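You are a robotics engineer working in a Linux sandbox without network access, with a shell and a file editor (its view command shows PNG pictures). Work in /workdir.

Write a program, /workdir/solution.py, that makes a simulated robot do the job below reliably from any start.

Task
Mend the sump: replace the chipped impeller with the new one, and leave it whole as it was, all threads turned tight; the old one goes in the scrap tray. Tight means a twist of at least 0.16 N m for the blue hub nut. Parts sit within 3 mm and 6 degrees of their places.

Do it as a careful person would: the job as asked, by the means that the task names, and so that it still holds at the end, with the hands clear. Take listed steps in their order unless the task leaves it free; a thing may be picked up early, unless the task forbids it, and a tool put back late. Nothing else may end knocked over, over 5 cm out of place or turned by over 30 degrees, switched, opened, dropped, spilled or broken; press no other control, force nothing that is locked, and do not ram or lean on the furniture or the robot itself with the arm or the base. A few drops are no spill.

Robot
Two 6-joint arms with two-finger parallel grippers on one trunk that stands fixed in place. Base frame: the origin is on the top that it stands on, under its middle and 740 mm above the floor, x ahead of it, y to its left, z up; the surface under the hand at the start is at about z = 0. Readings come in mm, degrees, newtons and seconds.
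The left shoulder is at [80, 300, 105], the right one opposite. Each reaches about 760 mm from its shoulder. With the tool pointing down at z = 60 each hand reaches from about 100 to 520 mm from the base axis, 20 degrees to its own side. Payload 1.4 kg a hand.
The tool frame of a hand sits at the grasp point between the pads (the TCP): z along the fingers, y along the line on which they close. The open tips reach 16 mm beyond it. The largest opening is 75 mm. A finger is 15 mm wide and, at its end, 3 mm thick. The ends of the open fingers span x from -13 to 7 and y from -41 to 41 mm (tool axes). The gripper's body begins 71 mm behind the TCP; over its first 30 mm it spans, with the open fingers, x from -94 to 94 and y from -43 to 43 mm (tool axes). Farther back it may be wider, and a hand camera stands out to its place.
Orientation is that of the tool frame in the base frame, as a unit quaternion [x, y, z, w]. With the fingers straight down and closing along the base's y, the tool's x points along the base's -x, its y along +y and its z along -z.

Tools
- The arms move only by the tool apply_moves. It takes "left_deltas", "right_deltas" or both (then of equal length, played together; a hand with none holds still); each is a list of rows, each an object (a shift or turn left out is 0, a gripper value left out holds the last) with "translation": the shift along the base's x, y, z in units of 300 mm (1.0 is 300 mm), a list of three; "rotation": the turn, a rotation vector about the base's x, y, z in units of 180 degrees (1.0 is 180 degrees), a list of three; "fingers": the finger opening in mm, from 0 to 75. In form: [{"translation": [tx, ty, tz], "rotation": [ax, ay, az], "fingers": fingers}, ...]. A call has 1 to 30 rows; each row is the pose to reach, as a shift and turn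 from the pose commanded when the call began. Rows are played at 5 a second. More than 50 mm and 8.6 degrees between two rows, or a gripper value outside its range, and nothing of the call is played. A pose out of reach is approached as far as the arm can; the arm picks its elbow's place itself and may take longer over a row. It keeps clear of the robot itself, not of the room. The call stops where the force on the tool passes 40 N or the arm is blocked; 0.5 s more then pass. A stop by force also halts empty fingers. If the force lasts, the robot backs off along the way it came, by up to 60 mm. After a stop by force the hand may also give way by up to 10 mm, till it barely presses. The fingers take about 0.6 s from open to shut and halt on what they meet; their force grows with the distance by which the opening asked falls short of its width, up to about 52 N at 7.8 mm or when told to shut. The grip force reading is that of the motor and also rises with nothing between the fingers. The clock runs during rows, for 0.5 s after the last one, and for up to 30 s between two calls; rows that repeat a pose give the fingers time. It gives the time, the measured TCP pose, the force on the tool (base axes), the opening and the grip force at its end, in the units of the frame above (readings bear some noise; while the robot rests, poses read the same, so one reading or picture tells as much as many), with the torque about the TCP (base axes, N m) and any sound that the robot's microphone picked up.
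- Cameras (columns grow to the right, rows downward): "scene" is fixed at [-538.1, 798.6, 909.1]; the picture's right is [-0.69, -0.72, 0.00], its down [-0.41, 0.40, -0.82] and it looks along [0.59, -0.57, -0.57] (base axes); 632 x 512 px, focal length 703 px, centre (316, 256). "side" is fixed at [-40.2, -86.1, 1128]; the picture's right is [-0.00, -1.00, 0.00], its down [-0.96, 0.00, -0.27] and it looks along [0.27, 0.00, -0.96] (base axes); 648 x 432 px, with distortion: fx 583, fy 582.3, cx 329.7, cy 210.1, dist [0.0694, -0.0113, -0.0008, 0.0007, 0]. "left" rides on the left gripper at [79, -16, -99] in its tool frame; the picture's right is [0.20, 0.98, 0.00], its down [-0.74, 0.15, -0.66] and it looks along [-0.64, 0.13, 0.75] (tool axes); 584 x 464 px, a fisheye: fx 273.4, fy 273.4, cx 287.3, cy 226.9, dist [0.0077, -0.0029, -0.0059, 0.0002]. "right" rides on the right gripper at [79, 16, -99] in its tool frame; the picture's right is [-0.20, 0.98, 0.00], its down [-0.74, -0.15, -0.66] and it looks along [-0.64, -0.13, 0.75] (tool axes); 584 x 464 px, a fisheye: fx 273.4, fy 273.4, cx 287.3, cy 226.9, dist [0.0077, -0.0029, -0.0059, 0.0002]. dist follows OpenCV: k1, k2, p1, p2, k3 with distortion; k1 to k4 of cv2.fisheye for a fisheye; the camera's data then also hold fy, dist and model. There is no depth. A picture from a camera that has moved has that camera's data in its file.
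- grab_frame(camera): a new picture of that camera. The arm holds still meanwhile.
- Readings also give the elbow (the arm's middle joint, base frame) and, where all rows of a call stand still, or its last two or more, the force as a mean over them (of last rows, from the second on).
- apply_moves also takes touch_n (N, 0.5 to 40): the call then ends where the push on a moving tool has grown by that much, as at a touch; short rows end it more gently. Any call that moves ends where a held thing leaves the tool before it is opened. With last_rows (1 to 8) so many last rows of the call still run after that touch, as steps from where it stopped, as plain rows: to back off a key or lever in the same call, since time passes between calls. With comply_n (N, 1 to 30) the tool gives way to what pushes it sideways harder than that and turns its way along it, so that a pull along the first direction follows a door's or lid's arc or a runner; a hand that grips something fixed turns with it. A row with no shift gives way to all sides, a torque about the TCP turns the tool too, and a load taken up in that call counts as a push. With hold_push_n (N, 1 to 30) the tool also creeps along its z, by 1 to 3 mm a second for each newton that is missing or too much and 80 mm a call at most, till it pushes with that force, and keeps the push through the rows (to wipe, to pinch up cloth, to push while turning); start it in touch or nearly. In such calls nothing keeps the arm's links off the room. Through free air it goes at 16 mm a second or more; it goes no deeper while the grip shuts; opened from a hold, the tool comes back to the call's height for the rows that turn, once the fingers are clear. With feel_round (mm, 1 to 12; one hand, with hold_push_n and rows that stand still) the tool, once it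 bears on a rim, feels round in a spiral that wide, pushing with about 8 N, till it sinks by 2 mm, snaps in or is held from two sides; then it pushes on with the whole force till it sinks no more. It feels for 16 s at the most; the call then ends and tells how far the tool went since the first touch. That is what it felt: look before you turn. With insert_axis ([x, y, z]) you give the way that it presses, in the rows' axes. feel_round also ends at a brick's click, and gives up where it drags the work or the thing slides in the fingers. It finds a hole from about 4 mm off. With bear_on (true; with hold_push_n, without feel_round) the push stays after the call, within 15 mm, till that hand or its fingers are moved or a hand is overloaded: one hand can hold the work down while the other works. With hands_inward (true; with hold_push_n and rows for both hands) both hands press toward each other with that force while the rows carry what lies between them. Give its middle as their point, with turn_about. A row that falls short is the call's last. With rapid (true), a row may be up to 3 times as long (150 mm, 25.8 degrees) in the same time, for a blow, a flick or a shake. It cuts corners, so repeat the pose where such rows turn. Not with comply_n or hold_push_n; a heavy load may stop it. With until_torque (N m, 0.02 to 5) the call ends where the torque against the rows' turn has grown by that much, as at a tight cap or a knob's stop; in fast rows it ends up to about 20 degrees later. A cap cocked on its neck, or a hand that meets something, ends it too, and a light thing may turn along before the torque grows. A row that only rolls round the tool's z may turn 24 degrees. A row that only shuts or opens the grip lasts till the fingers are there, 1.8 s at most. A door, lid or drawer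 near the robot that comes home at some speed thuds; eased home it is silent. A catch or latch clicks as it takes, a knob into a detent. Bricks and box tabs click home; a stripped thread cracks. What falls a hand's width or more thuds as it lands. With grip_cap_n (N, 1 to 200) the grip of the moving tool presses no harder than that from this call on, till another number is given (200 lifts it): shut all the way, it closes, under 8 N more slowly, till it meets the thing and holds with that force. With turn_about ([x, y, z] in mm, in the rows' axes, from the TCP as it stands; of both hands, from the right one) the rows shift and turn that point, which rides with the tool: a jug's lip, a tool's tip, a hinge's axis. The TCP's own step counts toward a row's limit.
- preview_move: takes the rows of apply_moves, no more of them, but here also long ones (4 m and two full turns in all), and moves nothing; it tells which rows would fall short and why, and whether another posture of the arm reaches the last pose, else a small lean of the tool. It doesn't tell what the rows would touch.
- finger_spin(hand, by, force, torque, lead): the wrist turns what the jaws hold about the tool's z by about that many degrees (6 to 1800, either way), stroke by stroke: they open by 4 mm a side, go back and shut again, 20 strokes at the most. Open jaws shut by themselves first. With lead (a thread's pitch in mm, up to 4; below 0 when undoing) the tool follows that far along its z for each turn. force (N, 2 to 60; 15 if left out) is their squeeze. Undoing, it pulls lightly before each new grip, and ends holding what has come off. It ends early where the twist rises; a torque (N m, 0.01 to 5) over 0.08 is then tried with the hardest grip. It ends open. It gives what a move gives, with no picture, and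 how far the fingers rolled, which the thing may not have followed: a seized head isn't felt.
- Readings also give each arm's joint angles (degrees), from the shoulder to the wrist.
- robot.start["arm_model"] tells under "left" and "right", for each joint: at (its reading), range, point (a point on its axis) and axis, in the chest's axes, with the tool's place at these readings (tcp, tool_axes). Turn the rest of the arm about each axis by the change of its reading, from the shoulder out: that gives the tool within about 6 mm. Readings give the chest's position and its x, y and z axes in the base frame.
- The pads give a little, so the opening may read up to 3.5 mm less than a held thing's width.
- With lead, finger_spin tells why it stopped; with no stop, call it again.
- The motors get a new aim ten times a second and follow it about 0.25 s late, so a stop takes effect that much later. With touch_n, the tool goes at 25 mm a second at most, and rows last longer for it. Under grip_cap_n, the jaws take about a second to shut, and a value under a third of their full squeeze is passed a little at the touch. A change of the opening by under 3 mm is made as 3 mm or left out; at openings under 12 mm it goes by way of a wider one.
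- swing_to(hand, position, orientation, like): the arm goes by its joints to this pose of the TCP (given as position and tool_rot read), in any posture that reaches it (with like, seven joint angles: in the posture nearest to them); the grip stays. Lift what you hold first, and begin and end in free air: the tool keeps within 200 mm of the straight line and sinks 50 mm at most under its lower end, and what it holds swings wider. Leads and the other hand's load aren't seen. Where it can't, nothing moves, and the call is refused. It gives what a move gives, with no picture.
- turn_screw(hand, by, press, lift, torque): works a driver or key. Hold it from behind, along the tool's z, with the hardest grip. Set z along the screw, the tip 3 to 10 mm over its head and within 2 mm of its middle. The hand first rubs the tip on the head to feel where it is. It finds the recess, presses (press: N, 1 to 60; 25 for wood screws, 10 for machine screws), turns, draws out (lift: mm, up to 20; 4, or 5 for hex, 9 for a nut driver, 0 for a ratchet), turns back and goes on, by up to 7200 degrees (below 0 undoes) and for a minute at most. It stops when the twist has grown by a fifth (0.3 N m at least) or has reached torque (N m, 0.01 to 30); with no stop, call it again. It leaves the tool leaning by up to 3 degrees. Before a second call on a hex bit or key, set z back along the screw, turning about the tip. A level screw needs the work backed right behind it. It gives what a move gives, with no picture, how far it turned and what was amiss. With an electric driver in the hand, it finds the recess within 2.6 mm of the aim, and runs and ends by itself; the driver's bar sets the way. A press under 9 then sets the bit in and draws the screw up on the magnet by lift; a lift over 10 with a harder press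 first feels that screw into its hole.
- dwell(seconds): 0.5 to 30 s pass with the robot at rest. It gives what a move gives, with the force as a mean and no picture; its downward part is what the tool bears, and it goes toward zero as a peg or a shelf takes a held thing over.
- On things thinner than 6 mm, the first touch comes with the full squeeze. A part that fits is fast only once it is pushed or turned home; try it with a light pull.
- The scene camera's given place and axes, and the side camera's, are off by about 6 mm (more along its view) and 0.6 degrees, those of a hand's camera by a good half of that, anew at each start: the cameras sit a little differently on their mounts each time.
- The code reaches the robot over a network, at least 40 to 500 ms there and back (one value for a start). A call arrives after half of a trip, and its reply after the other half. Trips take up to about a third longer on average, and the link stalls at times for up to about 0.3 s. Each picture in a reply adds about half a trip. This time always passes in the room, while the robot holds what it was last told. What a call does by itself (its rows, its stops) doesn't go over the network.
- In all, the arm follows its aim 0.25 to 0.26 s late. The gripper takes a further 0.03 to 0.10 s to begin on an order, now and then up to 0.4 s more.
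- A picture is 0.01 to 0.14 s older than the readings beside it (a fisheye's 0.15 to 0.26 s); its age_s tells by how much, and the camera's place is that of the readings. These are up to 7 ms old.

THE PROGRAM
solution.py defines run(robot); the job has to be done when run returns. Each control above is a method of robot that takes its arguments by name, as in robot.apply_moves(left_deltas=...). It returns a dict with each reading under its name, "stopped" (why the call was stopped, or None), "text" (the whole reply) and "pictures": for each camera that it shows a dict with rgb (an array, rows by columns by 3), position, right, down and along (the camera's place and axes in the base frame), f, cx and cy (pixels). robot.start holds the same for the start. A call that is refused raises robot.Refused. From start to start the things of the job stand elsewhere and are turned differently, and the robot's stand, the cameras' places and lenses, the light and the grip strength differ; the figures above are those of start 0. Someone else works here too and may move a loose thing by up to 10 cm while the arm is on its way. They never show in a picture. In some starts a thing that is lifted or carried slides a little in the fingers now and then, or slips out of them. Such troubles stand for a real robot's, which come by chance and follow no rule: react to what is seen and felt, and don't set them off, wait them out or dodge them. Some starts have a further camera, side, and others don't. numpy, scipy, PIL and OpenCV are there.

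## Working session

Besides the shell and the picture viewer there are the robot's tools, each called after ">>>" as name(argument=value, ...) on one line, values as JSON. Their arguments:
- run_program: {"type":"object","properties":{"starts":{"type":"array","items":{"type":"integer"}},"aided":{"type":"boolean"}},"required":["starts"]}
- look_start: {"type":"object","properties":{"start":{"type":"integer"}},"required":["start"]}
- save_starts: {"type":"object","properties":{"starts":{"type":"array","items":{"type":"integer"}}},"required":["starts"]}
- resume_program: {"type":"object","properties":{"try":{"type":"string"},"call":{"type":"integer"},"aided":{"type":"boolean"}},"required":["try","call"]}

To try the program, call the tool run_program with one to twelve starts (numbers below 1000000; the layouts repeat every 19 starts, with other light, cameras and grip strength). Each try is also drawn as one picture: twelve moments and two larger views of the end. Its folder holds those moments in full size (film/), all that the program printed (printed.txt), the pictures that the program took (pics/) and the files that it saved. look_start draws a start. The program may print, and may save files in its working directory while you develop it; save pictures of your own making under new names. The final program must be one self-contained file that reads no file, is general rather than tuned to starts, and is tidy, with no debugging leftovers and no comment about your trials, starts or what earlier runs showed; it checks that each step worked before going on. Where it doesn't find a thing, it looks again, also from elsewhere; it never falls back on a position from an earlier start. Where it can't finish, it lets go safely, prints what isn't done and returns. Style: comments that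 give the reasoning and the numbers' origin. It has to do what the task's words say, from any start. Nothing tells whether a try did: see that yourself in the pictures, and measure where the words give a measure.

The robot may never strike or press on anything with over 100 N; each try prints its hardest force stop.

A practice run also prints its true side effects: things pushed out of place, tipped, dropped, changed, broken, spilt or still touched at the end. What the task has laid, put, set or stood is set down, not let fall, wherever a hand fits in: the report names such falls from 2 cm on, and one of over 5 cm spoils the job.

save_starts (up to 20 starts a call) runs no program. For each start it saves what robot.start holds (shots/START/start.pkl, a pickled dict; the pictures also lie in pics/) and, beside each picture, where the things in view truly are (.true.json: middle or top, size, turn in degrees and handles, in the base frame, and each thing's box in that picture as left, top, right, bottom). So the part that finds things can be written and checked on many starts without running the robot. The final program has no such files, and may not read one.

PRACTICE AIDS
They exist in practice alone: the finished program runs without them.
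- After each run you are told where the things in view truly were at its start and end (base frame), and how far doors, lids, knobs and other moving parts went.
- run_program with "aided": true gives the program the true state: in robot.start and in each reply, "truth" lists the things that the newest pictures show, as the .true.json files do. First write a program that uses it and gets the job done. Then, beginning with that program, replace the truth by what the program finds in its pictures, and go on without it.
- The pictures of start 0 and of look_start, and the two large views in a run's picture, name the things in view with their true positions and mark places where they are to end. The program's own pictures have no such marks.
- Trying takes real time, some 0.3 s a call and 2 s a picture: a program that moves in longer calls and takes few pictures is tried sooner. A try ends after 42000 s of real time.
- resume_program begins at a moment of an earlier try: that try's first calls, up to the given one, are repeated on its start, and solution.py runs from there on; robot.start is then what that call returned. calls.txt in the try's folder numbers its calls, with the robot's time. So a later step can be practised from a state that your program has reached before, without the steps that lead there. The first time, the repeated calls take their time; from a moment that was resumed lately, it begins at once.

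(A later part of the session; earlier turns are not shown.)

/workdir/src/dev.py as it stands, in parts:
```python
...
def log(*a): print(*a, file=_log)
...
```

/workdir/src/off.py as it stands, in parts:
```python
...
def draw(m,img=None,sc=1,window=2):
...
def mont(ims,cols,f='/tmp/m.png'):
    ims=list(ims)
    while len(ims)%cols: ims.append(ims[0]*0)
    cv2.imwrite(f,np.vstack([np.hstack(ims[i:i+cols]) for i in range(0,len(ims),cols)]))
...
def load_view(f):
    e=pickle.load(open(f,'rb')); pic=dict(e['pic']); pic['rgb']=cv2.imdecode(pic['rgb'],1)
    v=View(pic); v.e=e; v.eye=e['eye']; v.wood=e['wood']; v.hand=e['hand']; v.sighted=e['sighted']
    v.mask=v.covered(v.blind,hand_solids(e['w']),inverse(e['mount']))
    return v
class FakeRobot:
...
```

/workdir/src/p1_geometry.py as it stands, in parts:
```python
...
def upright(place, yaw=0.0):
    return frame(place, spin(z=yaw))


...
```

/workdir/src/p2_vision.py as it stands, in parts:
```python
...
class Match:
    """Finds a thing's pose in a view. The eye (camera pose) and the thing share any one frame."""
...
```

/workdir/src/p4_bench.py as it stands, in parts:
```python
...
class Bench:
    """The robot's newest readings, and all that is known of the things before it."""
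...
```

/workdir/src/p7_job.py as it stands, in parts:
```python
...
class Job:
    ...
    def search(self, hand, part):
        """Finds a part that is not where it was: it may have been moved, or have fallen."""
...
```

```bash
cd /workdir; tail -1 runs/024_start*/log.txt; cat > dev/l.py <<'E'
import sys,re
# compact log: dev/l.py run from_t to_t [regex-to-drop]
f=sys.argv[1]; a=float(sys.argv[2]); b=float(sys.argv[3]); drop=sys.argv[4] if len(sys.argv)>4 else '^$'
t=0
for l in open(f'/workdir/runs/{f}/log.txt'):
    m=re.match(r'(\d+) ',l)
    if m: t=int(m.group(1))
    if a<=t<=b and not re.search(drop,l):
        l=re.sub(r'<(run|take_off|put_on)\b','',l.rstrip()); l=re.sub(r'\[ +','[',l); l=re.sub(r' +',' ',l); l=re.sub(r'\.0\b','',l); l=re.sub(r' T \[\S+ \S+ (\S+?) ?\]',r' Tz \1',l)
        print(l[:230])
E
python3 dev/l.py 024_start0 55 110; echo ...;  python3 dev/l.py 024_start0 335 620 'set_fingers<let|refused'
```

```text
57 l travel<free_berth [-154.8 -14.4 176.9] yaw -76 tilt 2.3 F [-0.4 2.1 0.3] Tz 0. w 74.9
 LOOK 11 l True shape:0.95/159 d[-0.2 -0.2 2.1 -0.3 -0.2 0.1] S [277.2 60.4 0.6]
 PLAN hub nut left cost 7 from [0. 0. 115.] to [-150. -45. 0.] yaws 15 -75 tilt 3 cpu 0.4
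63 l travel<reach_for [0.4 -2.2 165.8] yaw 14 tilt 2.9 F [0.8 -1.4 2. ] Tz -0.01 w 74.9
 LOOK 12 l True shape:1.00/182 d[0.9 0.3 1.6 -0.2 0.1 0.3] S [277.8 59.8 0.8]
65 l slide<reach_for [-0.3 -0.7 160.1] yaw 15 tilt 2.9 F [-4. 2.6 -2.6] Tz -0.04 w 47.2
66 l settle<reach_for [0.1 -0.6 156.6] yaw 15 tilt 3 F [0.7 -1.5 1.9] Tz -0.05 w 47.2
67 l slide<reach_for [-0.4 0.6 134.2] yaw 15 tilt 3 F [3.5 -2.6 2.1] Tz -0.01 w 47.2
68 l settle<reach_for [-1.1 0.4 134.2] yaw 15 tilt 2.9 F [-0.5 -0.2 -1.3] Tz -0.03 w 47.2
68 l settle<reach_for [0.1 0. 136.1] yaw 15 tilt 3.2 F [-0.3 0.8 -1.7] Tz -0.03 w 47.2
74 l undo_nut [1.9 0.5 136.8] yaw -104 tilt 2.9 F [1.9 -1.2 1. ] Tz 0.02 w 47.2
74 l settle<undo_nut [-0.3 0.8 135.8] yaw -105 tilt 3 F [3.4 -4.9 2.5] Tz 0.01 w 47.2
76 l set_fingers<take<undo_nut [-1.4 1.6 136.1] yaw -105 tilt 2.9 F [1.3 0.4 0.6] Tz -0.01 w 32.8
82 l undo_nut [-4.1 -0.9 137.3] yaw 14 tilt 2.2 F [1.3 -1.5 -0.1] Tz -0.05 w 32.8 part [-3.4 -0.2 116.2] sl 1.7 ([283, 60, 126], 28, 0)
82 l undo_nut [-3.9 -1.1 136.6] yaw 14 tilt 2.6 F [2.5 -3.9 2.6] Tz -0.06 w 32.8 part [-2.9 -0.8 115.4] sl 0.5 ([283, 60, 126], 28, 0)
84 l set_fingers<let_go<undo_nut [-2.4 0.2 136.6] yaw 14 tilt 2.5 F [0.8 -2.1 0.1] Tz -0.01 w 46.8
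89 l undo_nut [1.4 0.9 136. ] yaw -105 tilt 2.9 F [-0.7 1.7 -0.3] Tz 0.07 w 46.8
90 l settle<undo_nut [-0.1 1. 136.7] yaw -105 tilt 3.2 F [1.1 -1.4 1.4] Tz 0.04 w 46.8
91 l set_fingers<take<undo_nut [-1.4 0.9 136.6] yaw -106 tilt 3.2 F [0.4 -0.1 1. ] Tz -0.04 w 32.8
97 l undo_nut [-2.6 -1. 137.6] yaw 14 tilt 2.9 F [0.4 -1.4 -0.4] Tz -0.08 w 32.8 part [-2.7 -0.2 116.6] sl 2.3 ([283, 60, 126], 148, 0)
98 l undo_nut [-2.7 -1.1 137.1] yaw 14 tilt 3 F [4.8 -5.3 3.9] Tz -0.01 w 32.8 part [-2.4 -0.7 116.1] sl 0.9 ([283, 60, 126], 148, 0)
99 l set_fingers<let_go<undo_nut [-2.4 -1. 137. ] yaw 15 tilt 3 F [1.4 -1.5 0.8] Tz -0.01 w 46.8
104 l undo_nut [0.4 -0.2 138.2] yaw -105 tilt 2.8 F [4.2 -3.3 2.6] Tz 0.05 w 46.8
106 l set_fingers<take<undo_nut [-1.8 -0. 137.6] yaw -105 tilt 2.9 F [2.2 -0.4 0.6] Tz 0. w 32.8
...
335 l set_fingers<take<undo_nut [-0.8 1. 145.3] yaw -105 tilt 3.1 F [4. -4.1 2.9] Tz 0.1 w 32.8
340 l undo_nut [-2.7 -0.7 146.2] yaw 14 tilt 2.4 F [6.1 -5.5 -0.8] Tz -0.08 w 33.1 part [-2.5 -0.2 125.8] sl 1.6 ([283, 60, 136], -96, 0)
341 l undo_nut [-2.4 -1.1 145.4] yaw 14 tilt 2.8 F [0.8 -1.9 0.9] Tz -0.05 w 32.8 part [-1.8 -0.9 125. ] sl 0.4 ([283, 60, 136], -96, 0)
348 l undo_nut [-0.3 0.9 147.1] yaw -105 tilt 3.1 F [3.4 -4.5 2.2] Tz 0.07 w 46.8
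349 l set_fingers<take<undo_nut [-1.1 1.2 146.9] yaw -105 tilt 3.3 F [-3.2 5.1 -0.3] Tz 0.03 w 33.1
355 l undo_nut [-2.2 -2.8 157. ] yaw 14 tilt 2.6 F [1.1 -2. -0.2] Tz -0.04 w 33.1 part [-1.7 -2.7 135.6] sl 0.8 ([283, 58, 146], 23, 1)
356 l set_fingers<undo_nut [-1.7 -1.7 157.1] yaw 14 tilt 2.5 F [1.4 -2. 0.9] Tz -0.01 w 32.8 part [-1.1 -1.6 135.7] sl 0.8 ([283, 59, 146], 23, 1)
356 l slide<lift [-3.1 -1.5 155.4] yaw 14 tilt 2.9 F [4.8 -4.4 3.1] Tz -0.03 w 32.8 part [-2.4 -1.4 134. ] sl 0.4 ([283, 60, 144], 23, 0)
357 l settle<lift [-2.3 0.1 154.1] yaw 15 tilt 3.1 F [1.4 -1.6 1.6] Tz -0.03 w 32.8 part [-1.6 0.3 132.7] sl 0.2 ([283, 61, 144], 24, 0)
 LOOK 13 l True nut_shape:0.97/35 d[-1. 0.3 1.2 -0.1 0.8 0. ] shape:0.99/147 d[-1.3 -0.4 -0.2 -0.1 0.2 0. ] S [277.3 59.9 2.2] inhand [-0.7 0.3 22.6]
362 l travel<set_down [-149.4 -43.5 75.7] yaw -74 tilt 4.7 F [1.3 -5.5 1.3] Tz 0.03 w 32.8 part [-148.3 -45.8 53.3] sl 0.7 ([137, 17, 62], -65, 1)
 LOOK 14 l True nut_shape:0.97/36 d[2.5 0.1 -3.4 -0. 0.5 -0. ] shape:0.81/112 d[-1.5 -0.4 2.2 -0.2 0.1 -0. ] S [277.2 61.1 1.5] inhand [-1.1 0.4 23.2]
365 l slide<set_down [-149.4 -40.4 36.7] yaw -75 tilt 4.5 F [-1. 5.6 -0.2] Tz 0. w 32.8 part [-148.1 -43.1 13.6] sl 0.2 ([135, 18, 26], -66, 1)
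366 l settle<set_down [-151.5 -42.4 33.7] yaw -75 tilt 4.5 F [0.9 -4.4 1. ] Tz 0.03 w 32.8 part [-150.4 -45.1 10.6] sl 0.1 ([134, 17, 22], -66, 1)
367 l slide<lower<set_down [-150.3 -43. 21.1] yaw -75 tilt 4.8 F [-1.5 2.7 2.6] Tz 0.03 w 32.8 part [-149.1 -45.9 -1.9] sl 0.2 ([134, 16, 10], -66, 1)
368 l slide<lower<set_down [-151. -43.2 21.1] yaw -75 tilt 4.8 F [0. -0.7 5.5] Tz 0.04 w 32.8 part [-149.8 -46. -1.9] sl 0.3 ([134, 16, 10], -66, 1)
369 l relax<set_down [-151.3 -42.8 21.2] yaw -75 tilt 4.7 F [0. 3. -0.5] Tz 0.04 w 32.8 part [-150.1 -45.6 -1.9] sl 0.2 ([134, 16, 10], -66, 1)
371 l slide<set_down [-152.3 -42.3 72.6] yaw -75 tilt 4.4 F [0.4 1.2 -2.5] Tz 0. w 46.8
 PLAN spray arm left cost 6.1 from [0. 0. 94.] to [75. 180. 0.] yaws -90 -15 tilt 0 cpu 0.1
376 l travel<free_berth [46.6 183.8 171.2] yaw -12 tilt 1.8 F [-5.4 1.4 -4.1] Tz 0.05 w 74.9
 LOOK 15 l True shape:0.93/125 d[0.2 1. -0.8 0.2 0.1 0.1] S [276.7 60.3 -0.2]
 PLAN spray arm left cost 6.1 from [0. 0. 94.] to [75. 180. 0.] yaws -90 -15 tilt 0 cpu 0.1
381 l travel<reach_for [0.1 1.4 166.9] yaw -89 tilt 2.1 F [3.6 -4.3 3.3] Tz 0.06 w 74.9
 LOOK 16 l True shape:0.99/188 d[-0.4 -0.1 1. 0.1 -0. -0.1] S [277.4 60.3 1. ]
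384 l slide<reach_for [1.2 -0. 142.7] yaw -90 tilt 0.5 F [-1.6 1.4 0.6] Tz 0.01 w 55.8
385 l settle<reach_for [-0.1 0.4 135.6] yaw -90 tilt 0.1 F [1.4 -0.8 1.9] Tz 0.06 w 55.8
386 l settle<reach_for [-0.5 0.9 133.1] yaw -90 tilt 0.2 F [0.5 0. 0.9] Tz 0.07 w 55.8
387 l slide<reach_for [0.7 -1.7 116. ] yaw -90 tilt 0.3 F [0.2 -0.7 1.2] Tz -0.02 w 55.8
388 l settle<reach_for [-1. 0.6 112.1] yaw -90 tilt 0.4 F [-2.9 3.7 -1.4] Tz -0.02 w 55.8
388 l settle<reach_for [-0.7 0.3 112.4] yaw -90 tilt 0.3 F [-1.3 2.2 -1. ] Tz 0. w 55.8
389 l settle<reach_for [-0.1 -0.2 113.2] yaw -90 tilt 0 F [3.8 -4.1 1.9] Tz -0.04 w 55.8
391 l set_fingers<take [-0.3 -0.4 113.1] yaw -90 tilt 0.1 F [0.6 -0.3 0.6] Tz 0. w 41.3
392 l slide<lift [0.3 -1.2 152.3] yaw -90 tilt 0.3 F [-3.6 4.8 -3.6] Tz -0.01 w 41.3 part [0.4 -0.9 133.2] sl 0.4 ([284, 59, 144], -90, 0)
 fits spray_arm_shape:0.34/39 d[-0.8 2.7 2.7 0.1 0. 1.1] spray_arm_shape:0.38/43 d[-1.1 3. 4.2 -0.4 0.3 -1.5] spray_arm_shape:0.35/39 d[-1. 3.3 4.3 -0.2 -0.2 0.8] spray_arm_shape:0.33/37 d[-0.9 2.9 3.8 -0.3 -0.1 -0.9] spray_arm_sh
 LOOK 17 l True spray_arm_shape:0.57/44 d[0.3 -1.4 -1.2 3.2 -0.1 0.2] shape:1.00/164 d[-0.1 0.9 0.5 0.2 0.1 0. ] S [277.6 60.2 2.1] inhand [4.6 -1.3 15. ]
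397 l travel<set_down [81. 177.7 67.5] yaw -15 tilt 2.6 F [0.9 0.1 -0.3] Tz -0.03 w 41.3 part [76.2 178.3 52.6] sl 0.6 ([364, 237, 61], -15, 2)
 LOOK 18 l True spray_arm_shape:0.70/55 d[0.3 -0.4 1.1 4.1 1.1 -0.4] shape:0.84/89 d[-1.3 0.3 0.2 0.2 0.2 -0.2] S [277.4 60.1 2.2] inhand [-2.1 -1.8 14.1]
399 l slide<set_down [72.6 180.4 26.3] yaw -15 tilt 7.1 F [3.8 -0.5 -0.2] Tz -0.01 w 41.3 part [74.6 179.8 12.1] sl 0.7 ([355, 242, 18], -15, 7)
400 l settle<set_down [72.7 181. 24.1] yaw -15 tilt 7.1 F [2.8 -0.4 -0.5] Tz 0.02 w 41.3 part [74.9 180.4 9.9] sl 0.5 ([355, 242, 16], -15, 7)
401 l slide<lower<set_down [72.2 180.4 20.2] yaw -15 tilt 7.3 F [6.6 -2.4 6.2] Tz 0.1 w 41.3 part [74.5 179.8 6. ] sl 0.3 ([355, 242, 13], -15, 7)
402 l relax<set_down [71.9 180.5 21. ] yaw -15 tilt 7.5 F [1.8 -0.7 -2.6] Tz -0.04 w 41.3 part [74.3 179.9 6.8] sl 0.7 ([355, 242, 13], -15, 7)
405 l slide<set_down [70.8 180.8 74.3] yaw -15 tilt 7.6 F [-0.1 0.8 -1.9] Tz -0.01 w 55.4
 PLAN filter screen left cost 3 from [0. 0. 72.] to [135. 300. 0.] yaws -90 15 tilt 0 cpu 0.1
407 l travel<free_berth [104.2 294. 175.7] yaw 9 tilt 5.1 F [-1.8 0. -1.2] Tz -0.02 w 74.9
 LOOK 19 l True shape:0.93/25 d[-0.3 0.3 -1.2 0. -0.1 0.1] S [276.5 60.1 0.3]
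 PLAN filter screen left cost 3 from [0. 0. 72.] to [135. 300. 0.] yaws -90 15 tilt 0 cpu 0.1
413 l travel<reach_for [0.9 0.2 166.9] yaw -89 tilt 2.1 F [1.2 -3.7 2.4] Tz 0.02 w 74.9
 LOOK 20 l True shape:0.99/223 d[0.5 0. 0.2 0.1 -0.1 -0. ] S [277.2 59.9 2.8]
416 l slide<reach_for [0.6 2.4 121.3] yaw -90 tilt 0.4 F [3.3 -5.5 2.8] Tz 0.05 w 51.1
417 l settle<reach_for [-1.3 0.8 116.5] yaw -90 tilt 0.2 F [-2.9 5.6 -3. ] Tz 0.02 w 51.1
418 l slide<reach_for [0.5 -1. 95.6] yaw -90 tilt 0.2 F [2.3 -2.2 1.1] Tz -0.01 w 51.1
419 l settle<reach_for [0.3 -0.7 95.1] yaw -90 tilt 0.1 F [0.5 -2.4 0.7] Tz 0. w 51.1
420 l set_fingers<take [0.1 0.5 93. ] yaw -90 tilt 0.2 F [-4.9 4.9 -0.5] Tz -0.04 w 37.1
422 l slide<lift [0.2 0.5 150.6] yaw -90 tilt 0.1 F [-1.5 3.3 -3.2] Tz -0.02 w 37.1 part [0.2 -0.1 129.5] sl 0.1 ([284, 59, 140], -90, 0)
423 l settle<lift [0.2 -0.5 153.2] yaw -90 tilt 0.1 F [-2.2 5. -4.2] Tz -0.02 w 37.1 part [0.2 -1.1 132.2] sl 0.2 ([284, 59, 143], -90, 0)
 LOOK 21 l True screen_shape:0.84/81 d[-0.1 0.1 -0.8 -0.3 -0.3 0. ] shape:0.95/76 d[-0.4 0.5 -0. 0.3 -0. 0. ] S [277.2 60. 3.5] inhand [-0.6 0.2 21.2]
429 l travel<set_down [136.1 298.8 72.2] yaw 15 tilt 0.6 F [4.7 1.2 0.6] Tz -0.07 w 37.1 part [136.5 299. 51. ] sl 0.3 ([419, 358, 63], 15, 1)
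 LOOK 22 l False screen_shape:0.74/72 d[-0.4 -0.2 -0.5 -0.2 0.8 0. ] shape:0.00/0 d[0. 0. 0. 0. 0. 0.] S [276.8 60.2 0.7] inhand [-1.2 -0. 21.7]
432 l slide<set_down [133.6 299.5 36.5] yaw 15 tilt 1 F [0.1 0.4 0.6] Tz -0.03 w 37.1 part [134.5 299.7 14.7] sl 0.5 ([417, 360, 26], 15, 1)
432 l settle<set_down [134.3 300.6 34.4] yaw 15 tilt 1 F [4.3 0.5 0.2] Tz 0.01 w 37.1 part [135.2 300.6 12.6] sl 0.1 ([418, 360, 24], 15, 1)
433 l settle<set_down [132.6 300.3 29.3] yaw 15 tilt 1.2 F [2.4 0.3 -0.1] Tz 0. w 37.1 part [133.6 300.2 7.6] sl 0.2 ([416, 360, 19], 15, 1)
434 l settle<set_down [132.3 300.3 29.8] yaw 15 tilt 1.2 F [-2.7 -0.6 -1.2] Tz -0.02 w 37.1 part [133.2 300.2 8.1] sl 0.3 ([416, 360, 19], 15, 1)
435 l settle<set_down [134.1 299.5 31. ] yaw 15 tilt 0.9 F [5.5 0.8 0.5] Tz -0.08 w 37.1 part [135.1 299.5 9.3] sl 0.1 ([417, 360, 20], 15, 1)
436 l slide<lower<set_down [136.2 300.8 22.6] yaw 15 tilt 0.8 F [0. 0.4 1.4] Tz 0.01 w 37.1 part [137.4 300.8 0.9] sl 0.6 ([420, 361, 13], 15, 1)
437 l relax<set_down [136.6 301.5 24.5] yaw 15 tilt 1 F [0.7 0.4 -1.8] Tz 0. w 37.1 part [137.9 301.4 2.8] sl 0.7 ([420, 361, 14], 15, 1)
440 l slide<set_down [139.1 302.3 81.4] yaw 16 tilt 1.1 F [-1.8 -0.2 -2.6] Tz 0. w 51.1
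 PLAN chipped impeller right cost 2.6 from [0. -46. 47.] to [32. -208. 2.] yaws 15 34 tilt 0 cpu 0.1
442 l travel<make_way<plan [-4.9 295.7 187.2] yaw 15 tilt 4.1 F [2.3 1.1 0.2] Tz 0.05 w 51.1
448 r travel<reach_for<scrap [0.1 -49.2 166. ] yaw 15 tilt 6 F [-1.3 -1.7 -0.7] Tz 0. w 74.9
 LOOK 23 r True shape:0.88/197 d[-2.6 0.1 2. 0.5 -0.1 0.1] S [276.1 58. -2.1]
451 r slide<reach_for<scrap [0.9 -46.5 101.3] yaw 15 tilt 0.6 F [2.2 0.8 0.9] Tz -0.04 w 29.2
452 r settle<reach_for<scrap [0.4 -46.2 93.7] yaw 15 tilt 0.4 F [2.6 2.7 2.3] Tz 0.01 w 29.2
453 r slide<reach_for<scrap [0.4 -46.2 73. ] yaw 15 tilt 0.3 F [-0.7 -0.4 0.8] Tz -0.02 w 29.2
454 r set_fingers<take<scrap [-0.1 -45.3 72.7] yaw 15 tilt 0.1 F [1.5 2.9 0.9] Tz 0.02 w 14.8
456 r press<scrap [-0.5 -45.3 73.6] yaw 15 tilt 0.1 F [-0.2 0.6 -5.3] Tz 0.01 w 14.8 part [-0.6 -45.3 47.9] sl 0.1 ([283, 14, 58], -90, 0)
457 r press<scrap [-0.8 -45.6 73.7] yaw 15 tilt 0.1 F [1.1 1.3 -4.6] Tz 0.02 w 14.8 part [-0.9 -45.6 48. ] sl 0.1 ([283, 14, 58], -90, 0)
458 r press<scrap [-1. -45.8 74.6] yaw 15 tilt 0.1 F [1.3 -1.3 -9. ] Tz 0.04 w 14.8 part [-1.1 -45.8 48.9] sl 0.1 ([283, 14, 58], -90, 0)
 !! 458.7 ['heard: pop']
459 r press<scrap [-0.6 -40.3 105.5] yaw 15 tilt 4.4 F [-2.5 -2. -1.7] Tz -0.03 w 14.8 part [-0. -38.5 79.8] sl 4.5 ([282, 20, 91], -90, 4)
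460 r relax<scrap [-1.9 -39.3 102.7] yaw 15 tilt 4.4 F [0.1 0. 0.9] Tz -0.01 w 14.8 part [-1.4 -37.4 77.1] sl 4.5 ([281, 21, 88], -90, 4)
460 r slide<lift<scrap [-2.7 -45.2 107.5] yaw 15 tilt 0.5 F [-4.7 -5. -3. ] Tz -0.06 w 14.4 part [-2.9 -45. 81.8] sl 0.6 ([280, 15, 93], -90, 1)
461 r settle<lift<scrap [-0.2 -44. 108.7] yaw 15 tilt 0.2 F [3.8 4.6 1.9] Tz 0.04 w 14.4 part [-0.3 -43.9 82.9] sl 0.3 ([282, 16, 94], -90, 0)
462 r settle<lift<scrap [-0. -45.7 108.1] yaw 15 tilt 0.2 F [-1.7 -2. -0.9] Tz -0.04 w 14.4 part [-0.1 -45.8 82.4] sl 0.1 ([282, 14, 94], -90, 0)
 LOOK 24 r True shape:0.84/38 d[-0.8 -0. 2.6 0.1 0.4 -0. ] shape:0.65/129 d[0. -0.9 1. 0.1 -0.2 -0.1] S [276.2 58. 0.2] inhand [0.3 -0. 24.3]
467 r travel<scrap [8.1 -222.4 173.1] yaw 31 tilt 0.7 F [1.6 1.3 0.6] Tz -0.02 w 14.4 part [7.7 -222.9 148.8] sl 1 ([289, -162, 158], -74, 0)
 LOOK 25 r True shape:0.21/10 d[1.2 1.4 -3.3 -0.1 -0.3 0. ] shape:0.83/215 d[0.2 -0.8 -1.2 0.2 0.2 -0.1] S [274.9 59. 0.1] inhand [0.3 -0. 24.3]
 FIND scrap tray True [35.7 -206.5 -0.6] yaw -71.2 tray_shape:0.90/43 d[-0.3 0.5 -0.6 -0.1 0.2 -1.2] tray_shape:0.65/26 d[-3.1 0.9 -0. -0.2 0.1 -1.3]
470 r travel<set_down<scrap [35.9 -206.9 81.6] yaw 34 tilt 1.1 F [4.3 1.5 1.9] Tz -0.02 w 14.4 part [36. -206.8 57.3] sl 0.8 ([319, -147, 66], -71, 1)
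 LOOK 26 r True shape:0.14/7 d[2.9 1.1 -4.1 0.1 -0.5 0. ] shape:0.63/113 d[-0.9 3.1 -0.6 1.2 0.2 -0.1] S [275. 58. -2.2] inhand [0.3 -0. 24.3]
473 r slide<set_down<scrap [35.9 -207.2 43.3] yaw 34 tilt 0.3 F [1.7 0.2 1.8] Tz 0.01 w 14.4 part [35.8 -207.4 19. ] sl 0.3 ([319, -146, 25], -71, 1)
474 r settle<set_down<scrap [35.7 -206.6 39.6] yaw 34 tilt 0.3 F [1.1 -0.7 0.8] Tz 0.01 w 14.4 part [35.6 -206.7 15.3] sl 0.1 ([318, -146, 21], -71, 1)
475 r slide<lower<set_down [36.2 -207.2 32.7] yaw 34 tilt 0.3 F [2.4 2.1 7.9] Tz -0.01 w 14.8 part [36. -207.3 8.4] sl 0 ([318, -146, 15], -71, 0)
476 r relax<set_down<scrap [35.9 -207.4 33.2] yaw 34 tilt 0.3 F [-3. -0.7 0.7] Tz -0.04 w 14.8 part [35.8 -207.5 8.9] sl 0 ([318, -145, 15], -71, 0)
479 r slide<set_down<scrap [35.2 -206.2 82.8] yaw 34 tilt 0.6 F [-2.7 -0.5 -2.5] Tz 0.02 w 28.9
 PLAN new impeller left cost 5 from [-202. 90. 0.] to [0. -46. 47.] yaws -75 15 tilt 0 cpu 0.2
483 r travel<make_way<plan [-0. -415.5 184.8] yaw -15 tilt 1.9 F [2.6 0.4 2.6] Tz -0.03 w 28.9
488 l travel<reach_for<fit_impeller [-200.1 89.1 92.5] yaw -75 tilt 0.2 F [0.7 -1.5 1.6] Tz -0.02 w 74.9
 LOOK 27 l True shape:0.80/133 d[2.1 -2. -0.4 -0.9 -0.6 0. ] S [277.7 59. -1.5]
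 FIND new impeller True [-202.2 90.2 0.8] yaw -0 shape:0.93/65 d[-1.2 0.2 0.8 -0.7 -0.2 0. ]
490 l slide<reach_for<fit_impeller [-202.8 88.5 53.7] yaw -75 tilt 0.3 F [0.6 1.5 0.7] Tz -0.03 w 34.7
491 l settle<reach_for<fit_impeller [-202.8 90.6 48.1] yaw -75 tilt 0.1 F [0. 0.2 1. ] Tz 0.01 w 28.9
492 l slide<reach_for<fit_impeller [-201.7 90.3 27.8] yaw -75 tilt 0.1 F [-1.6 3.7 2.9] Tz 0.01 w 28.9
494 l set_fingers<take<fit_impeller [-202.2 89.7 27.9] yaw -75 tilt 0.2 F [0. 0. 1.7] Tz 0.01 w 14.8
495 l slide<lift<fit_impeller [-201.9 91. 54.8] yaw -75 tilt 0.5 F [-0.6 1.2 -2. ] Tz 0.01 w 14.8 part [-202.2 91.7 27.8] sl 0.5 ([82, 151, 38], 134, 0)
496 l settle<lift<fit_impeller [-202. 89.3 56.5] yaw -75 tilt 0.3 F [0.6 1.6 -1.2] Tz 0. w 14.8 part [-202.2 89.9 29.4] sl 0.3 ([83, 149, 40], 134, 0)
 LOOK 28 l True shape:0.80/36 d[0.7 -0.2 -2.2 -0.1 1.1 -0. ] shape:0.72/108 d[3.6 -0.9 0.1 -0.7 -0.6 0.4] S [278.7 58.4 -3. ] inhand [2.2 -0.1 22.9]
501 l travel<fit_impeller [-1.1 -41.9 165.4] yaw 15 tilt 3 F [-2.4 0.7 -2.1] Tz -0.03 w 14.8 part [-2.3 -43.3 142.5] sl 2.2 ([282, 17, 152], -136, 3)
 LOOK 29 l True shape:0.80/37 d[0. 0.1 -1.6 0.3 0.1 -0. ] shape:0.85/192 d[-1.2 -0.4 0.5 0.4 -0.2 0. ] S [277.8 60.5 0.7] inhand [2.2 -0. 23.3]
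504 l slide<fit_impeller [1.8 -46.2 94.2] yaw 15 tilt 1.4 F [-2.6 2.8 -0.5] Tz -0.05 w 14.8 part [0.3 -46.7 70.9] sl 0.2 ([285, 14, 81], -135, 1)
 LOOK 30 l True shape:0.82/37 d[-0.2 0.1 -1.9 0.1 -0. -0. ] shape:0.64/117 d[-2.4 -1. -0.6 -0.6 0.3 -0.1] S [276.8 61.3 2.9] inhand [2. 0. 23.4]
507 l settle<fit_impeller [3.2 -46.1 87.5] yaw 15 tilt 1.5 F [3.9 -3.8 1. ] Tz -0.04 w 14.8 part [1.8 -46.4 64.1] sl 0.2 ([285, 15, 73], -135, 1)
507 l settle<fit_impeller [2. -45.8 84.9] yaw 15 tilt 1.4 F [2.2 -1.7 1.4] Tz -0.02 w 14.8 part [0.6 -46. 61.5] sl 0.2 ([284, 15, 70], -135, 1)
508 l settle<fit_impeller [2. -45.1 85.1] yaw 15 tilt 1.1 F [0.7 0. 0.4] Tz 0.03 w 14.8 part [0.4 -45.4 61.7] sl 0.2 ([283, 15, 70], -136, 1)
509 l settle<fit_impeller [1.2 -45.6 85.1] yaw 15 tilt 1.2 F [-0.1 1.3 -0.5] Tz 0. w 14.8 part [-0.3 -45.9 61.7] sl 0.1 ([283, 15, 70], -136, 1)
510 l settle<fit_impeller [1.5 -46. 84.8] yaw 15 tilt 1.2 F [-2.7 3.8 -1.5] Tz 0. w 14.8 part [0. -46.3 61.4] sl 0.1 ([284, 15, 70], -136, 1)
511 l settle<fit_impeller [1.7 -45.7 83.5] yaw 15 tilt 1.1 F [1.3 -1.8 4.3] Tz 0.02 w 14.8 part [0.2 -46. 60.1] sl 0.1 ([283, 14, 69], -136, 1)
512 l settle<fit_impeller [0.9 -46.2 81.8] yaw 15 tilt 1.1 F [2. -1.4 1.5] Tz -0.02 w 14.8 part [-0.6 -46.6 58.4] sl 0.2 ([283, 14, 68], -136, 1)
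512 l settle<fit_impeller [1.9 -45.7 80.4] yaw 15 tilt 1.2 F [0.6 -0.6 2.4] Tz -0.01 w 14.8 part [0.4 -46.1 57. ] sl 0.1 ([283, 14, 66], -135, 1)
513 l settle<fit_impeller [0.7 -46.8 78.5] yaw 15 tilt 1.4 F [1.6 -0.8 0.6] Tz 0.03 w 14.8 part [-0.7 -47.1 55.1] sl 0.2 ([283, 14, 64], -135, 1)
514 l settle<fit_impeller [1. -47. 78.5] yaw 15 tilt 1.4 F [1.1 -0.8 0.9] Tz 0.02 w 14.8 part [-0.4 -47.4 55.1] sl 0.3 ([283, 14, 64], -135, 1)
515 l settle<fit_impeller [1.8 -45.4 77.3] yaw 15 tilt 1.3 F [1.7 -1.8 1.1] Tz 0.02 w 14.8 part [0.4 -45.7 53.9] sl 0.2 ([283, 14, 63], -136, 1)
516 l settle<fit_impeller [1.6 -46. 76.8] yaw 15 tilt 1.3 F [0.8 -0.5 0.5] Tz 0.05 w 14.8 part [0.2 -46.4 53.4] sl 0.3 ([283, 14, 62], -136, 1)
517 l settle<fit_impeller [1.9 -45.5 75.1] yaw 15 tilt 1.3 F [-0.5 -0.7 1.9] Tz 0.03 w 14.8 part [0.5 -45.9 51.6] sl 0.3 ([283, 14, 60], -136, 1)
518 l settle<fit_impeller [1.1 -45.5 73.9] yaw 15 tilt 1.2 F [0.4 0.5 1.1] Tz 0.03 w 14.8 part [-0.4 -45.8 50.5] sl 0 ([283, 14, 60], -136, 1)
519 l slide<lower<fit_impeller [1.1 -46. 73.7] yaw 15 tilt 1.4 F [2.2 -2. 5.6] Tz -0.01 w 14.8 part [-0.3 -46.5 50.3] sl 0.5 ([283, 14, 59], -136, 1)
519 l relax<fit_impeller [1.5 -46. 74.3] yaw 15 tilt 1.2 F [-6.6 3.9 -0.8] Tz -0.01 w 14.8 part [0. -46.4 50.9] sl 0.3 ([283, 14, 59], -136, 1)
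521 l press<fit_impeller [1.8 -45.5 73. ] yaw 15 tilt 1.2 F [-2.1 0.6 4.5] Tz 0.01 w 14.8 part [0.4 -45.8 49.6] sl 0.1 ([283, 14, 59], -136, 1)
522 l press<fit_impeller [1.8 -45.5 72.6] yaw 15 tilt 1.2 F [0.2 -1.7 10.1] Tz 0.02 w 14.8 part [0.3 -45.8 49.2] sl 0.1 ([283, 14, 59], -136, 1)
523 l press<fit_impeller [1.5 -45.1 72. ] yaw 15 tilt 1.2 F [-1.7 1.5 11.8] Tz 0. w 14.8 part [-0. -45.4 48.6] sl 0.1 ([283, 14, 59], -136, 0)
524 l press<fit_impeller [1.5 -45.6 71.5] yaw 15 tilt 1.3 F [1.2 -2.2 16.7] Tz -0.02 w 14.8 part [-0. -45.8 48.1] sl 0.1 ([283, 14, 59], -136, 0)
 !! 525.1 ['heard: snap']
525 l press<fit_impeller [1.9 -45.1 70.5] yaw 15 tilt 1.3 F [0. 0.2 17.2] Tz -0.01 w 14.8 part [0.4 -45.3 47.1] sl 0.2 ([283, 14, 58], -135, 0)
526 l fit_impeller [1.2 -46.1 72.8] yaw 15 tilt 1 F [-1.9 1.2 -2.6] Tz 0. w 14.8 part [-0.4 -46.5 49.4] sl 0.3 ([283, 14, 58], -135, 0)
527 l relax<comes_up<fit_impeller [2. -46. 72.7] yaw 15 tilt 1 F [-1.2 -0.7 3.2] Tz 0.01 w 14.8 part [0.4 -46.4 49.3] sl 0.4 ([283, 14, 58], -135, 0)
528 l comes_up<fit_impeller [0.7 -45.1 73.5] yaw 15 tilt 0.8 F [-1.9 1.1 -4.8] Tz -0.09 w 14.8 part [-1.1 -45.4 50.1] sl 0.8 ([283, 14, 58], -135, 0)
529 l comes_up<fit_impeller [2. -46. 72.7] yaw 15 tilt 0.8 F [1.3 -0.4 2.7] Tz 0.05 w 14.8 part [0.3 -46.2 49.3] sl 0.5 ([283, 14, 58], -135, 0)
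532 l slide<fit_impeller [2.6 -46.1 157.4] yaw 15 tilt 1.2 F [-2. 2.6 -2.7] Tz 0.03 w 28.9
 PLAN filter screen left cost 2.2 from [138. 301. 3.] to [0. 0. 72.] yaws 15 -90 tilt 0 cpu 0.1
537 l travel<reach_for [136.7 302.4 92.7] yaw 16 tilt 0.4 F [-1.4 -0.6 1.2] Tz 0.03 w 74.9
 LOOK 31 l False shape:0.00/0 d[0. 0. 0. 0. 0. 0.] S [276.7 59.9 0.4]
 FIND filter screen True [137.7 302.5 -1.4] yaw 105.4 screen_shape:1.00/110 d[-0.3 -0.5 -1.4 0.5 0.2 -0. ]
540 l slide<reach_for [136.3 302.7 45.5] yaw 16 tilt 0.2 F [1.6 -0.6 1.1] Tz 0.08 w 52.6
541 l settle<reach_for [137.1 301.7 41.9] yaw 15 tilt 0.1 F [-0.2 -0.3 0. ] Tz -0.03 w 52.6
542 l slide<reach_for [139.6 302.9 22.5] yaw 15 tilt 0.1 F [2.1 0.5 0.5] Tz 0.05 w 52.6
543 l settle<reach_for [138.4 302.6 21. ] yaw 15 tilt 0.1 F [0.3 0.2 0.3] Tz 0. w 52.6
544 l set_fingers<take [137.5 302.5 19.5] yaw 15 tilt 0.1 F [1.7 -0.3 1.4] Tz -0.02 w 37.4
546 l slide<lift [136.1 302.2 41.6] yaw 15 tilt 0.6 F [-0.4 -0.5 -2.3] Tz -0.01 w 37.4 part [136.1 302.2 20.7] sl 0.5 ([419, 362, 32], 15, 0)
546 l settle<lift [136. 301.6 47.4] yaw 15 tilt 0.7 F [2.1 -0.6 -2.8] Tz -0.01 w 37.4 part [136. 301.6 26.5] sl 0.6 ([419, 362, 38], 15, 0)
547 l settle<lift [137.8 301.9 50.6] yaw 15 tilt 0.1 F [1.8 1.6 -1.2] Tz 0.03 w 37.4 part [138. 301.9 29.7] sl 0 ([420, 362, 42], 15, 0)
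 LOOK 32 l False screen_shape:0.85/82 d[-0.5 0.3 -0.2 -0.8 0.7 0. ] shape:0.00/0 d[0. 0. 0. 0. 0. 0.] S [276.9 60. 0.5] inhand [0.1 0.3 19.7]
553 l travel [1.1 0.7 159.5] yaw -89 tilt 0.5 F [-0.8 2.6 -2.1] Tz 0.03 w 37.4 part [1.2 0.8 139.8] sl 0.7 ([285, 61, 150], -89, 0)
 LOOK 33 l True screen_shape:0.81/79 d[-0.4 -0.2 -0.6 -0.1 0.2 -0. ] shape:0.97/71 d[-0.9 0.7 -0.6 0.3 0. -0.1] S [277.4 59.7 2.3] inhand [0.7 0.1 19.1]
555 l settle [2. -0.4 154.9] yaw -90 tilt 0.5 F [-3.9 5.1 -2.6] Tz -0.04 w 37.4 part [1.9 0.3 135.8] sl 0.5 ([285, 60, 147], -90, 0)
556 l settle [-0.1 0.5 150.1] yaw -90 tilt 1.1 F [-4.5 5. -4.8] Tz 0.02 w 37.4 part [-0.3 1.3 130.9] sl 0.3 ([283, 60, 142], -90, 1)
557 l slide [-0.3 -1.2 142.7] yaw -90 tilt 1.1 F [2.5 -2.3 1.4] Tz -0.03 w 37.4 part [-0.6 -0.3 123.5] sl 0.3 ([283, 60, 135], -90, 1)
 LOOK 34 l True screen_shape:0.82/80 d[-0. 0.1 -0.9 0. -0. 0. ] shape:0.99/73 d[-0.9 -0.6 -0.3 0.1 -0.1 -0.1] S [277.3 59.6 1.9] inhand [0.7 0.2 19.2]
559 l settle [0.4 -1.1 140.4] yaw -90 tilt 1.1 F [1.1 -0.5 0.1] Tz -0.05 w 37.4 part [0.2 -0.3 121.2] sl 0.2 ([284, 59, 132], -90, 1)
560 l settle [-0.2 -2. 140.9] yaw -90 tilt 0.8 F [2.1 -0.4 0.5] Tz 0. w 37.4 part [-0.2 -1.2 121.7] sl 0.2 ([283, 58, 132], -90, 1)
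561 l settle [-0.5 -1.1 141.2] yaw -90 tilt 0.9 F [1.6 -1.3 -0.3] Tz 0. w 37.4 part [-0.6 -0.3 122. ] sl 0.1 ([283, 59, 133], -90, 1)
562 l settle [-0.2 -1.1 141.1] yaw -90 tilt 0.9 F [-3. 3. -3.7] Tz 0.01 w 37.4 part [-0.3 -0.3 121.9] sl 0.2 ([283, 59, 133], -90, 1)
562 l settle [0.2 -0.7 141.2] yaw -90 tilt 0.9 F [1. -0.6 -0.9] Tz 0.04 w 37.4 part [0.2 0.1 122. ] sl 0.1 ([283, 59, 133], -90, 1)
563 l settle [-0.2 -1.1 141.2] yaw -90 tilt 0.9 F [-0.7 -0.3 -1.4] Tz 0.01 w 37.4 part [-0.3 -0.3 122. ] sl 0.1 ([283, 59, 133], -90, 1)
564 l settle [0.9 -0.7 139.9] yaw -90 tilt 0.7 F [4.8 -6.3 1.8] Tz 0.04 w 37.4 part [0.8 -0. 120.7] sl 0.2 ([283, 59, 131], -90, 1)
565 l settle [-0. -0.5 139.4] yaw -90 tilt 0.7 F [1.7 -2.1 0.1] Tz -0.04 w 37.4 part [-0.1 0.2 120.1] sl 0.2 ([282, 59, 131], -90, 1)
566 l settle [-0.2 -0.3 137.7] yaw -90 tilt 0.8 F [1.8 -1.2 -0.4] Tz -0.02 w 37.4 part [-0.2 0.4 118.5] sl 0.1 ([283, 59, 130], -90, 0)
567 l settle [-0.3 -1.1 137.6] yaw -90 tilt 0.7 F [1.1 -1. -0.6] Tz 0.03 w 37.4 part [-0.4 -0.3 118.4] sl 0.2 ([283, 59, 130], -90, 0)
568 l settle [-0.1 -0.3 137.7] yaw -90 tilt 0.8 F [-0.3 1. -2.9] Tz 0.04 w 37.4 part [-0.2 0.4 118.5] sl 0.1 ([283, 59, 130], -90, 0)
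568 l settle [0.2 -0.7 137.6] yaw -90 tilt 0.7 F [-0.1 0.1 -1.1] Tz 0. w 37.4 part [0.1 0. 118.4] sl 0.2 ([283, 59, 130], -90, 0)
569 l slide<lower [-0.1 -0.2 124.2] yaw -90 tilt 1.1 F [-2. 1.6 -1.7] Tz 0.04 w 37.4 part [-0.3 0.6 105. ] sl 0.3 ([283, 59, 116], -90, 1)
570 l slide<lower [0.5 -0.5 120.6] yaw -90 tilt 1 F [1.4 -2.8 1.4] Tz 0.01 w 37.4 part [0.4 0.3 101.4] sl 0.2 ([283, 59, 113], -90, 1)
571 l slide<lower [0.1 -0.9 116.7] yaw -90 tilt 1 F [0. -1.4 0.4] Tz 0.01 w 37.4 part [0. -0.1 97.5] sl 0.2 ([283, 59, 109], -90, 1)
573 l slide<lower [0.6 -0.6 91. ] yaw -90 tilt 0.8 F [1.9 -3.7 5.6] Tz -0.04 w 37.4 part [0.5 0.1 71.8] sl 0.1 ([283, 59, 83], -90, 0)
573 l relax [-0. -0.7 92.1] yaw -90 tilt 0.8 F [2.1 -0.8 0.6] Tz -0.02 w 37.4 part [-0.1 0. 72.9] sl 0.1 ([284, 60, 83], -90, 0)
576 l slide [0.8 0.7 163. ] yaw -90 tilt 1.2 F [-0.7 0.8 -2.2] Tz 0.01 w 51.5
 LOOK 35 l True shape:1.00/218 d[0.8 0.1 0.8 -0. 0.2 0.2] S [277.4 59.4 3.3]
 PLAN spray arm left cost 7.5 from [74. 180. 7.] to [0. 0. 94.] yaws -15 -90 tilt 0 cpu 0.1
581 l travel<reach_for [73.1 178.6 93.3] yaw -16 tilt 0.3 F [2.5 -1.6 1. ] Tz -0.03 w 74.9
 LOOK 36 l True shape:0.84/108 d[-0.1 0.8 0.3 0.1 0.3 -0. ] S [276.9 60.2 1.8]
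 FIND spray arm True [69.2 181.2 4.8] yaw -15.7 spray_arm_shape:0.80/78 d[-2.8 1.2 4.8 -0.5 -0.3 -0.7]
584 l slide<reach_for [69.9 180.3 53.7] yaw -15 tilt 0.6 F [1. 0.1 1.7] Tz 0.03 w 55
585 l settle<reach_for [69. 180.8 46.1] yaw -15 tilt 0.3 F [-2.3 -0.2 0.9] Tz -0.02 w 55
586 l slide<reach_for [69.7 181.3 25.6] yaw -16 tilt 0.1 F [-0.6 0.4 0. ] Tz 0.02 w 55
588 l set_fingers<take [69.6 181.1 25.6] yaw -16 tilt 0.2 F [-0.3 -0.1 0.6] Tz -0.03 w 41
590 l slide<lift [68.4 180.8 47.6] yaw -16 tilt 0.9 F [3.1 -0.6 -2.3] Tz -0.01 w 41 part [67.7 181. 26.9] sl 0.9 ([354, 240, 31], -16, 1)
590 l settle<lift [69.8 180.5 53.9] yaw -16 tilt 0.2 F [6. -0.2 -0.3] Tz 0. w 41 part [69.3 180.6 33.2] sl 0.1 ([354, 240, 38], -16, 0)
591 l settle<lift [69.7 181.4 55. ] yaw -16 tilt 0.1 F [2.7 -0.4 0.1] Tz 0. w 41 part [69.3 181.5 34.3] sl 0.1 ([354, 240, 39], -16, 0)
 LOOK 37 l True spray_arm_shape:0.50/41 d[3.3 -1. -3. 0.9 1.9 -0.6] shape:0.85/93 d[-0.9 0.7 1.4 -0.1 0.5 -0.4] S [277. 60.2 2.5] inhand [-5.9 -1. 20.9]
596 l travel [2.7 11.3 159.4] yaw -90 tilt 2.8 F [1.8 -1.5 0.8] Tz 0.07 w 41 part [2. 4.4 138.9] sl 0.2 ([286, 69, 143], -90, 2)
 LOOK 38 l True spray_arm_shape:0.50/40 d[1.2 0.8 -0.8 -1. -1.5 0.1] shape:0.99/171 d[0.5 -0.9 0.5 0. 0.2 -0.2] S [277.3 59.7 2.4] inhand [1.2 -0.2 23.1]
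598 l settle [-0.3 2.3 156.4] yaw -91 tilt 2.2 F [-1.5 3. -3.5] Tz -0.02 w 41 part [-0.4 2.7 133.2] sl 0.9 ([284, 60, 141], -91, 2)
599 l settle [0.9 0.2 155.1] yaw -91 tilt 1.8 F [-0.9 2. -3.1] Tz -0.04 w 41 part [0.7 0.7 132. ] sl 0.5 ([285, 58, 139], -90, 2)
600 l slide [0.5 -0.9 147.8] yaw -90 tilt 1.5 F [-4.3 5.6 -3.1] Tz 0. w 41 part [0.1 -0.3 124.7] sl 0.2 ([285, 57, 132], -90, 1)
 LOOK 39 l True spray_arm_shape:0.57/47 d[-0.4 -0.1 -0.6 1.3 -1. 0. ] shape:0.99/168 d[-0.2 -0.8 0.2 -0.1 0.1 -0. ] S [277.2 59.6 1.9] inhand [1. -0.4 23.5]
602 l settle [0.2 -1.5 144.1] yaw -90 tilt 1.2 F [2.9 -3.1 -0.1] Tz -0.01 w 41 part [-0.2 -0.9 120.6] sl 1.1 ([284, 56, 128], -90, 1)
603 l settle [-0.7 -0.9 145.5] yaw -90 tilt 1.4 F [3.6 -2.6 0.9] Tz -0.06 w 41 part [-0.8 -0.4 122. ] sl 0.4 ([283, 57, 130], -90, 1)
604 l settle [-0.1 -0.8 146.7] yaw -90 tilt 1.8 F [1.5 -1.6 -0.2] Tz 0. w 41 part [-0. -0.3 123.2] sl 0.1 ([284, 57, 131], -90, 2)
605 l settle [-0.2 -0.7 144.6] yaw -90 tilt 1.7 F [1.8 -2.2 0.7] Tz -0.02 w 41 part [-0.1 -0.2 121.1] sl 0.1 ([284, 57, 129], -90, 2)
606 l settle [0.2 -1.2 142.3] yaw -90 tilt 1.8 F [2. -2.1 2.6] Tz 0.01 w 41 part [0.3 -0.8 118.8] sl 0.1 ([284, 57, 126], -90, 2)
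606 l settle [-1.2 -0.4 141.1] yaw -91 tilt 1.7 F [3.1 -2.9 1.8] Tz -0.04 w 41 part [-1. 0.1 117.6] sl 0.1 ([283, 57, 125], -90, 2)
607 l settle [-1. -0.2 141.1] yaw -90 tilt 1.7 F [1.6 -0.8 0.4] Tz -0.01 w 41 part [-0.9 0.3 117.6] sl 0 ([283, 57, 125], -90, 2)
608 l settle [-0.5 0.2 141.1] yaw -90 tilt 1.7 F [-0.8 0.4 -1.2] Tz 0. w 41 part [-0.4 0.7 117.6] sl 0 ([283, 57, 125], -90, 2)
609 l settle [-0.2 0.4 141.1] yaw -90 tilt 1.7 F [-0.2 -0.7 -0.4] Tz 0. w 41 part [-0.1 0.9 117.7] sl 0.1 ([283, 57, 125], -90, 2)
610 l settle [-0.4 -0.4 140.6] yaw -90 tilt 1.7 F [-0.9 1. -1.4] Tz -0.02 w 41 part [-0.3 0.1 117.1] sl 0.1 ([283, 57, 125], -90, 2)
611 l slide<lower [-0.3 -0.2 140.4] yaw -90 tilt 2.9 F [2.9 -4.6 7.1] Tz 0.02 w 41 part [0.2 0. 116.9] sl 1.2 ([283, 57, 125], -90, 3)
Traceback (most recent call last):
 File "solution.py", line 1485, in run
 try: _run(robot)
 ~~~~^^^^^^^
 File "solution.py", line 1425, in run
 job.put_on(part)
 ~~~~~~~~~~^^^^^^
 File "solution.py", line 1407, in put_on
 raise Mishap(f'the {part.name} stands on the post')
<run_path>.Mishap: the spray arm stands on the post

real 712.94087266922 cpu 14.166287928tail: option used in invalid context -- 1
```

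```bash
cd /workdir
cat > /tmp/a.py <<'E'
exec(open('/workdir/src/off.py').read())
ims=[]
b=Bench(FakeRobot(0))
for n in (16,17,36,39):
    v=load_view(f'/workdir/runs/024_start0/look_{n:03d}.pkl'); e=v.e
    if e['held']: m=Match(v,e['mount'],spray_arm_shape,e['in_hand'],v.mask)
    elif n==16: m=Match(v,v.eye,spray_arm_shape,b.arm.seat,v.mask)
    else: m=Match(v,v.eye,spray_arm_shape,upright((73,180,0),-15.5),v.mask)
    v.image=v.image*1.5
    ims.append(draw(m,sc=2.5)[:900,420:1000])
mont(ims,4)
E
python3 /tmp/a.py
```

```text
(no output)
```

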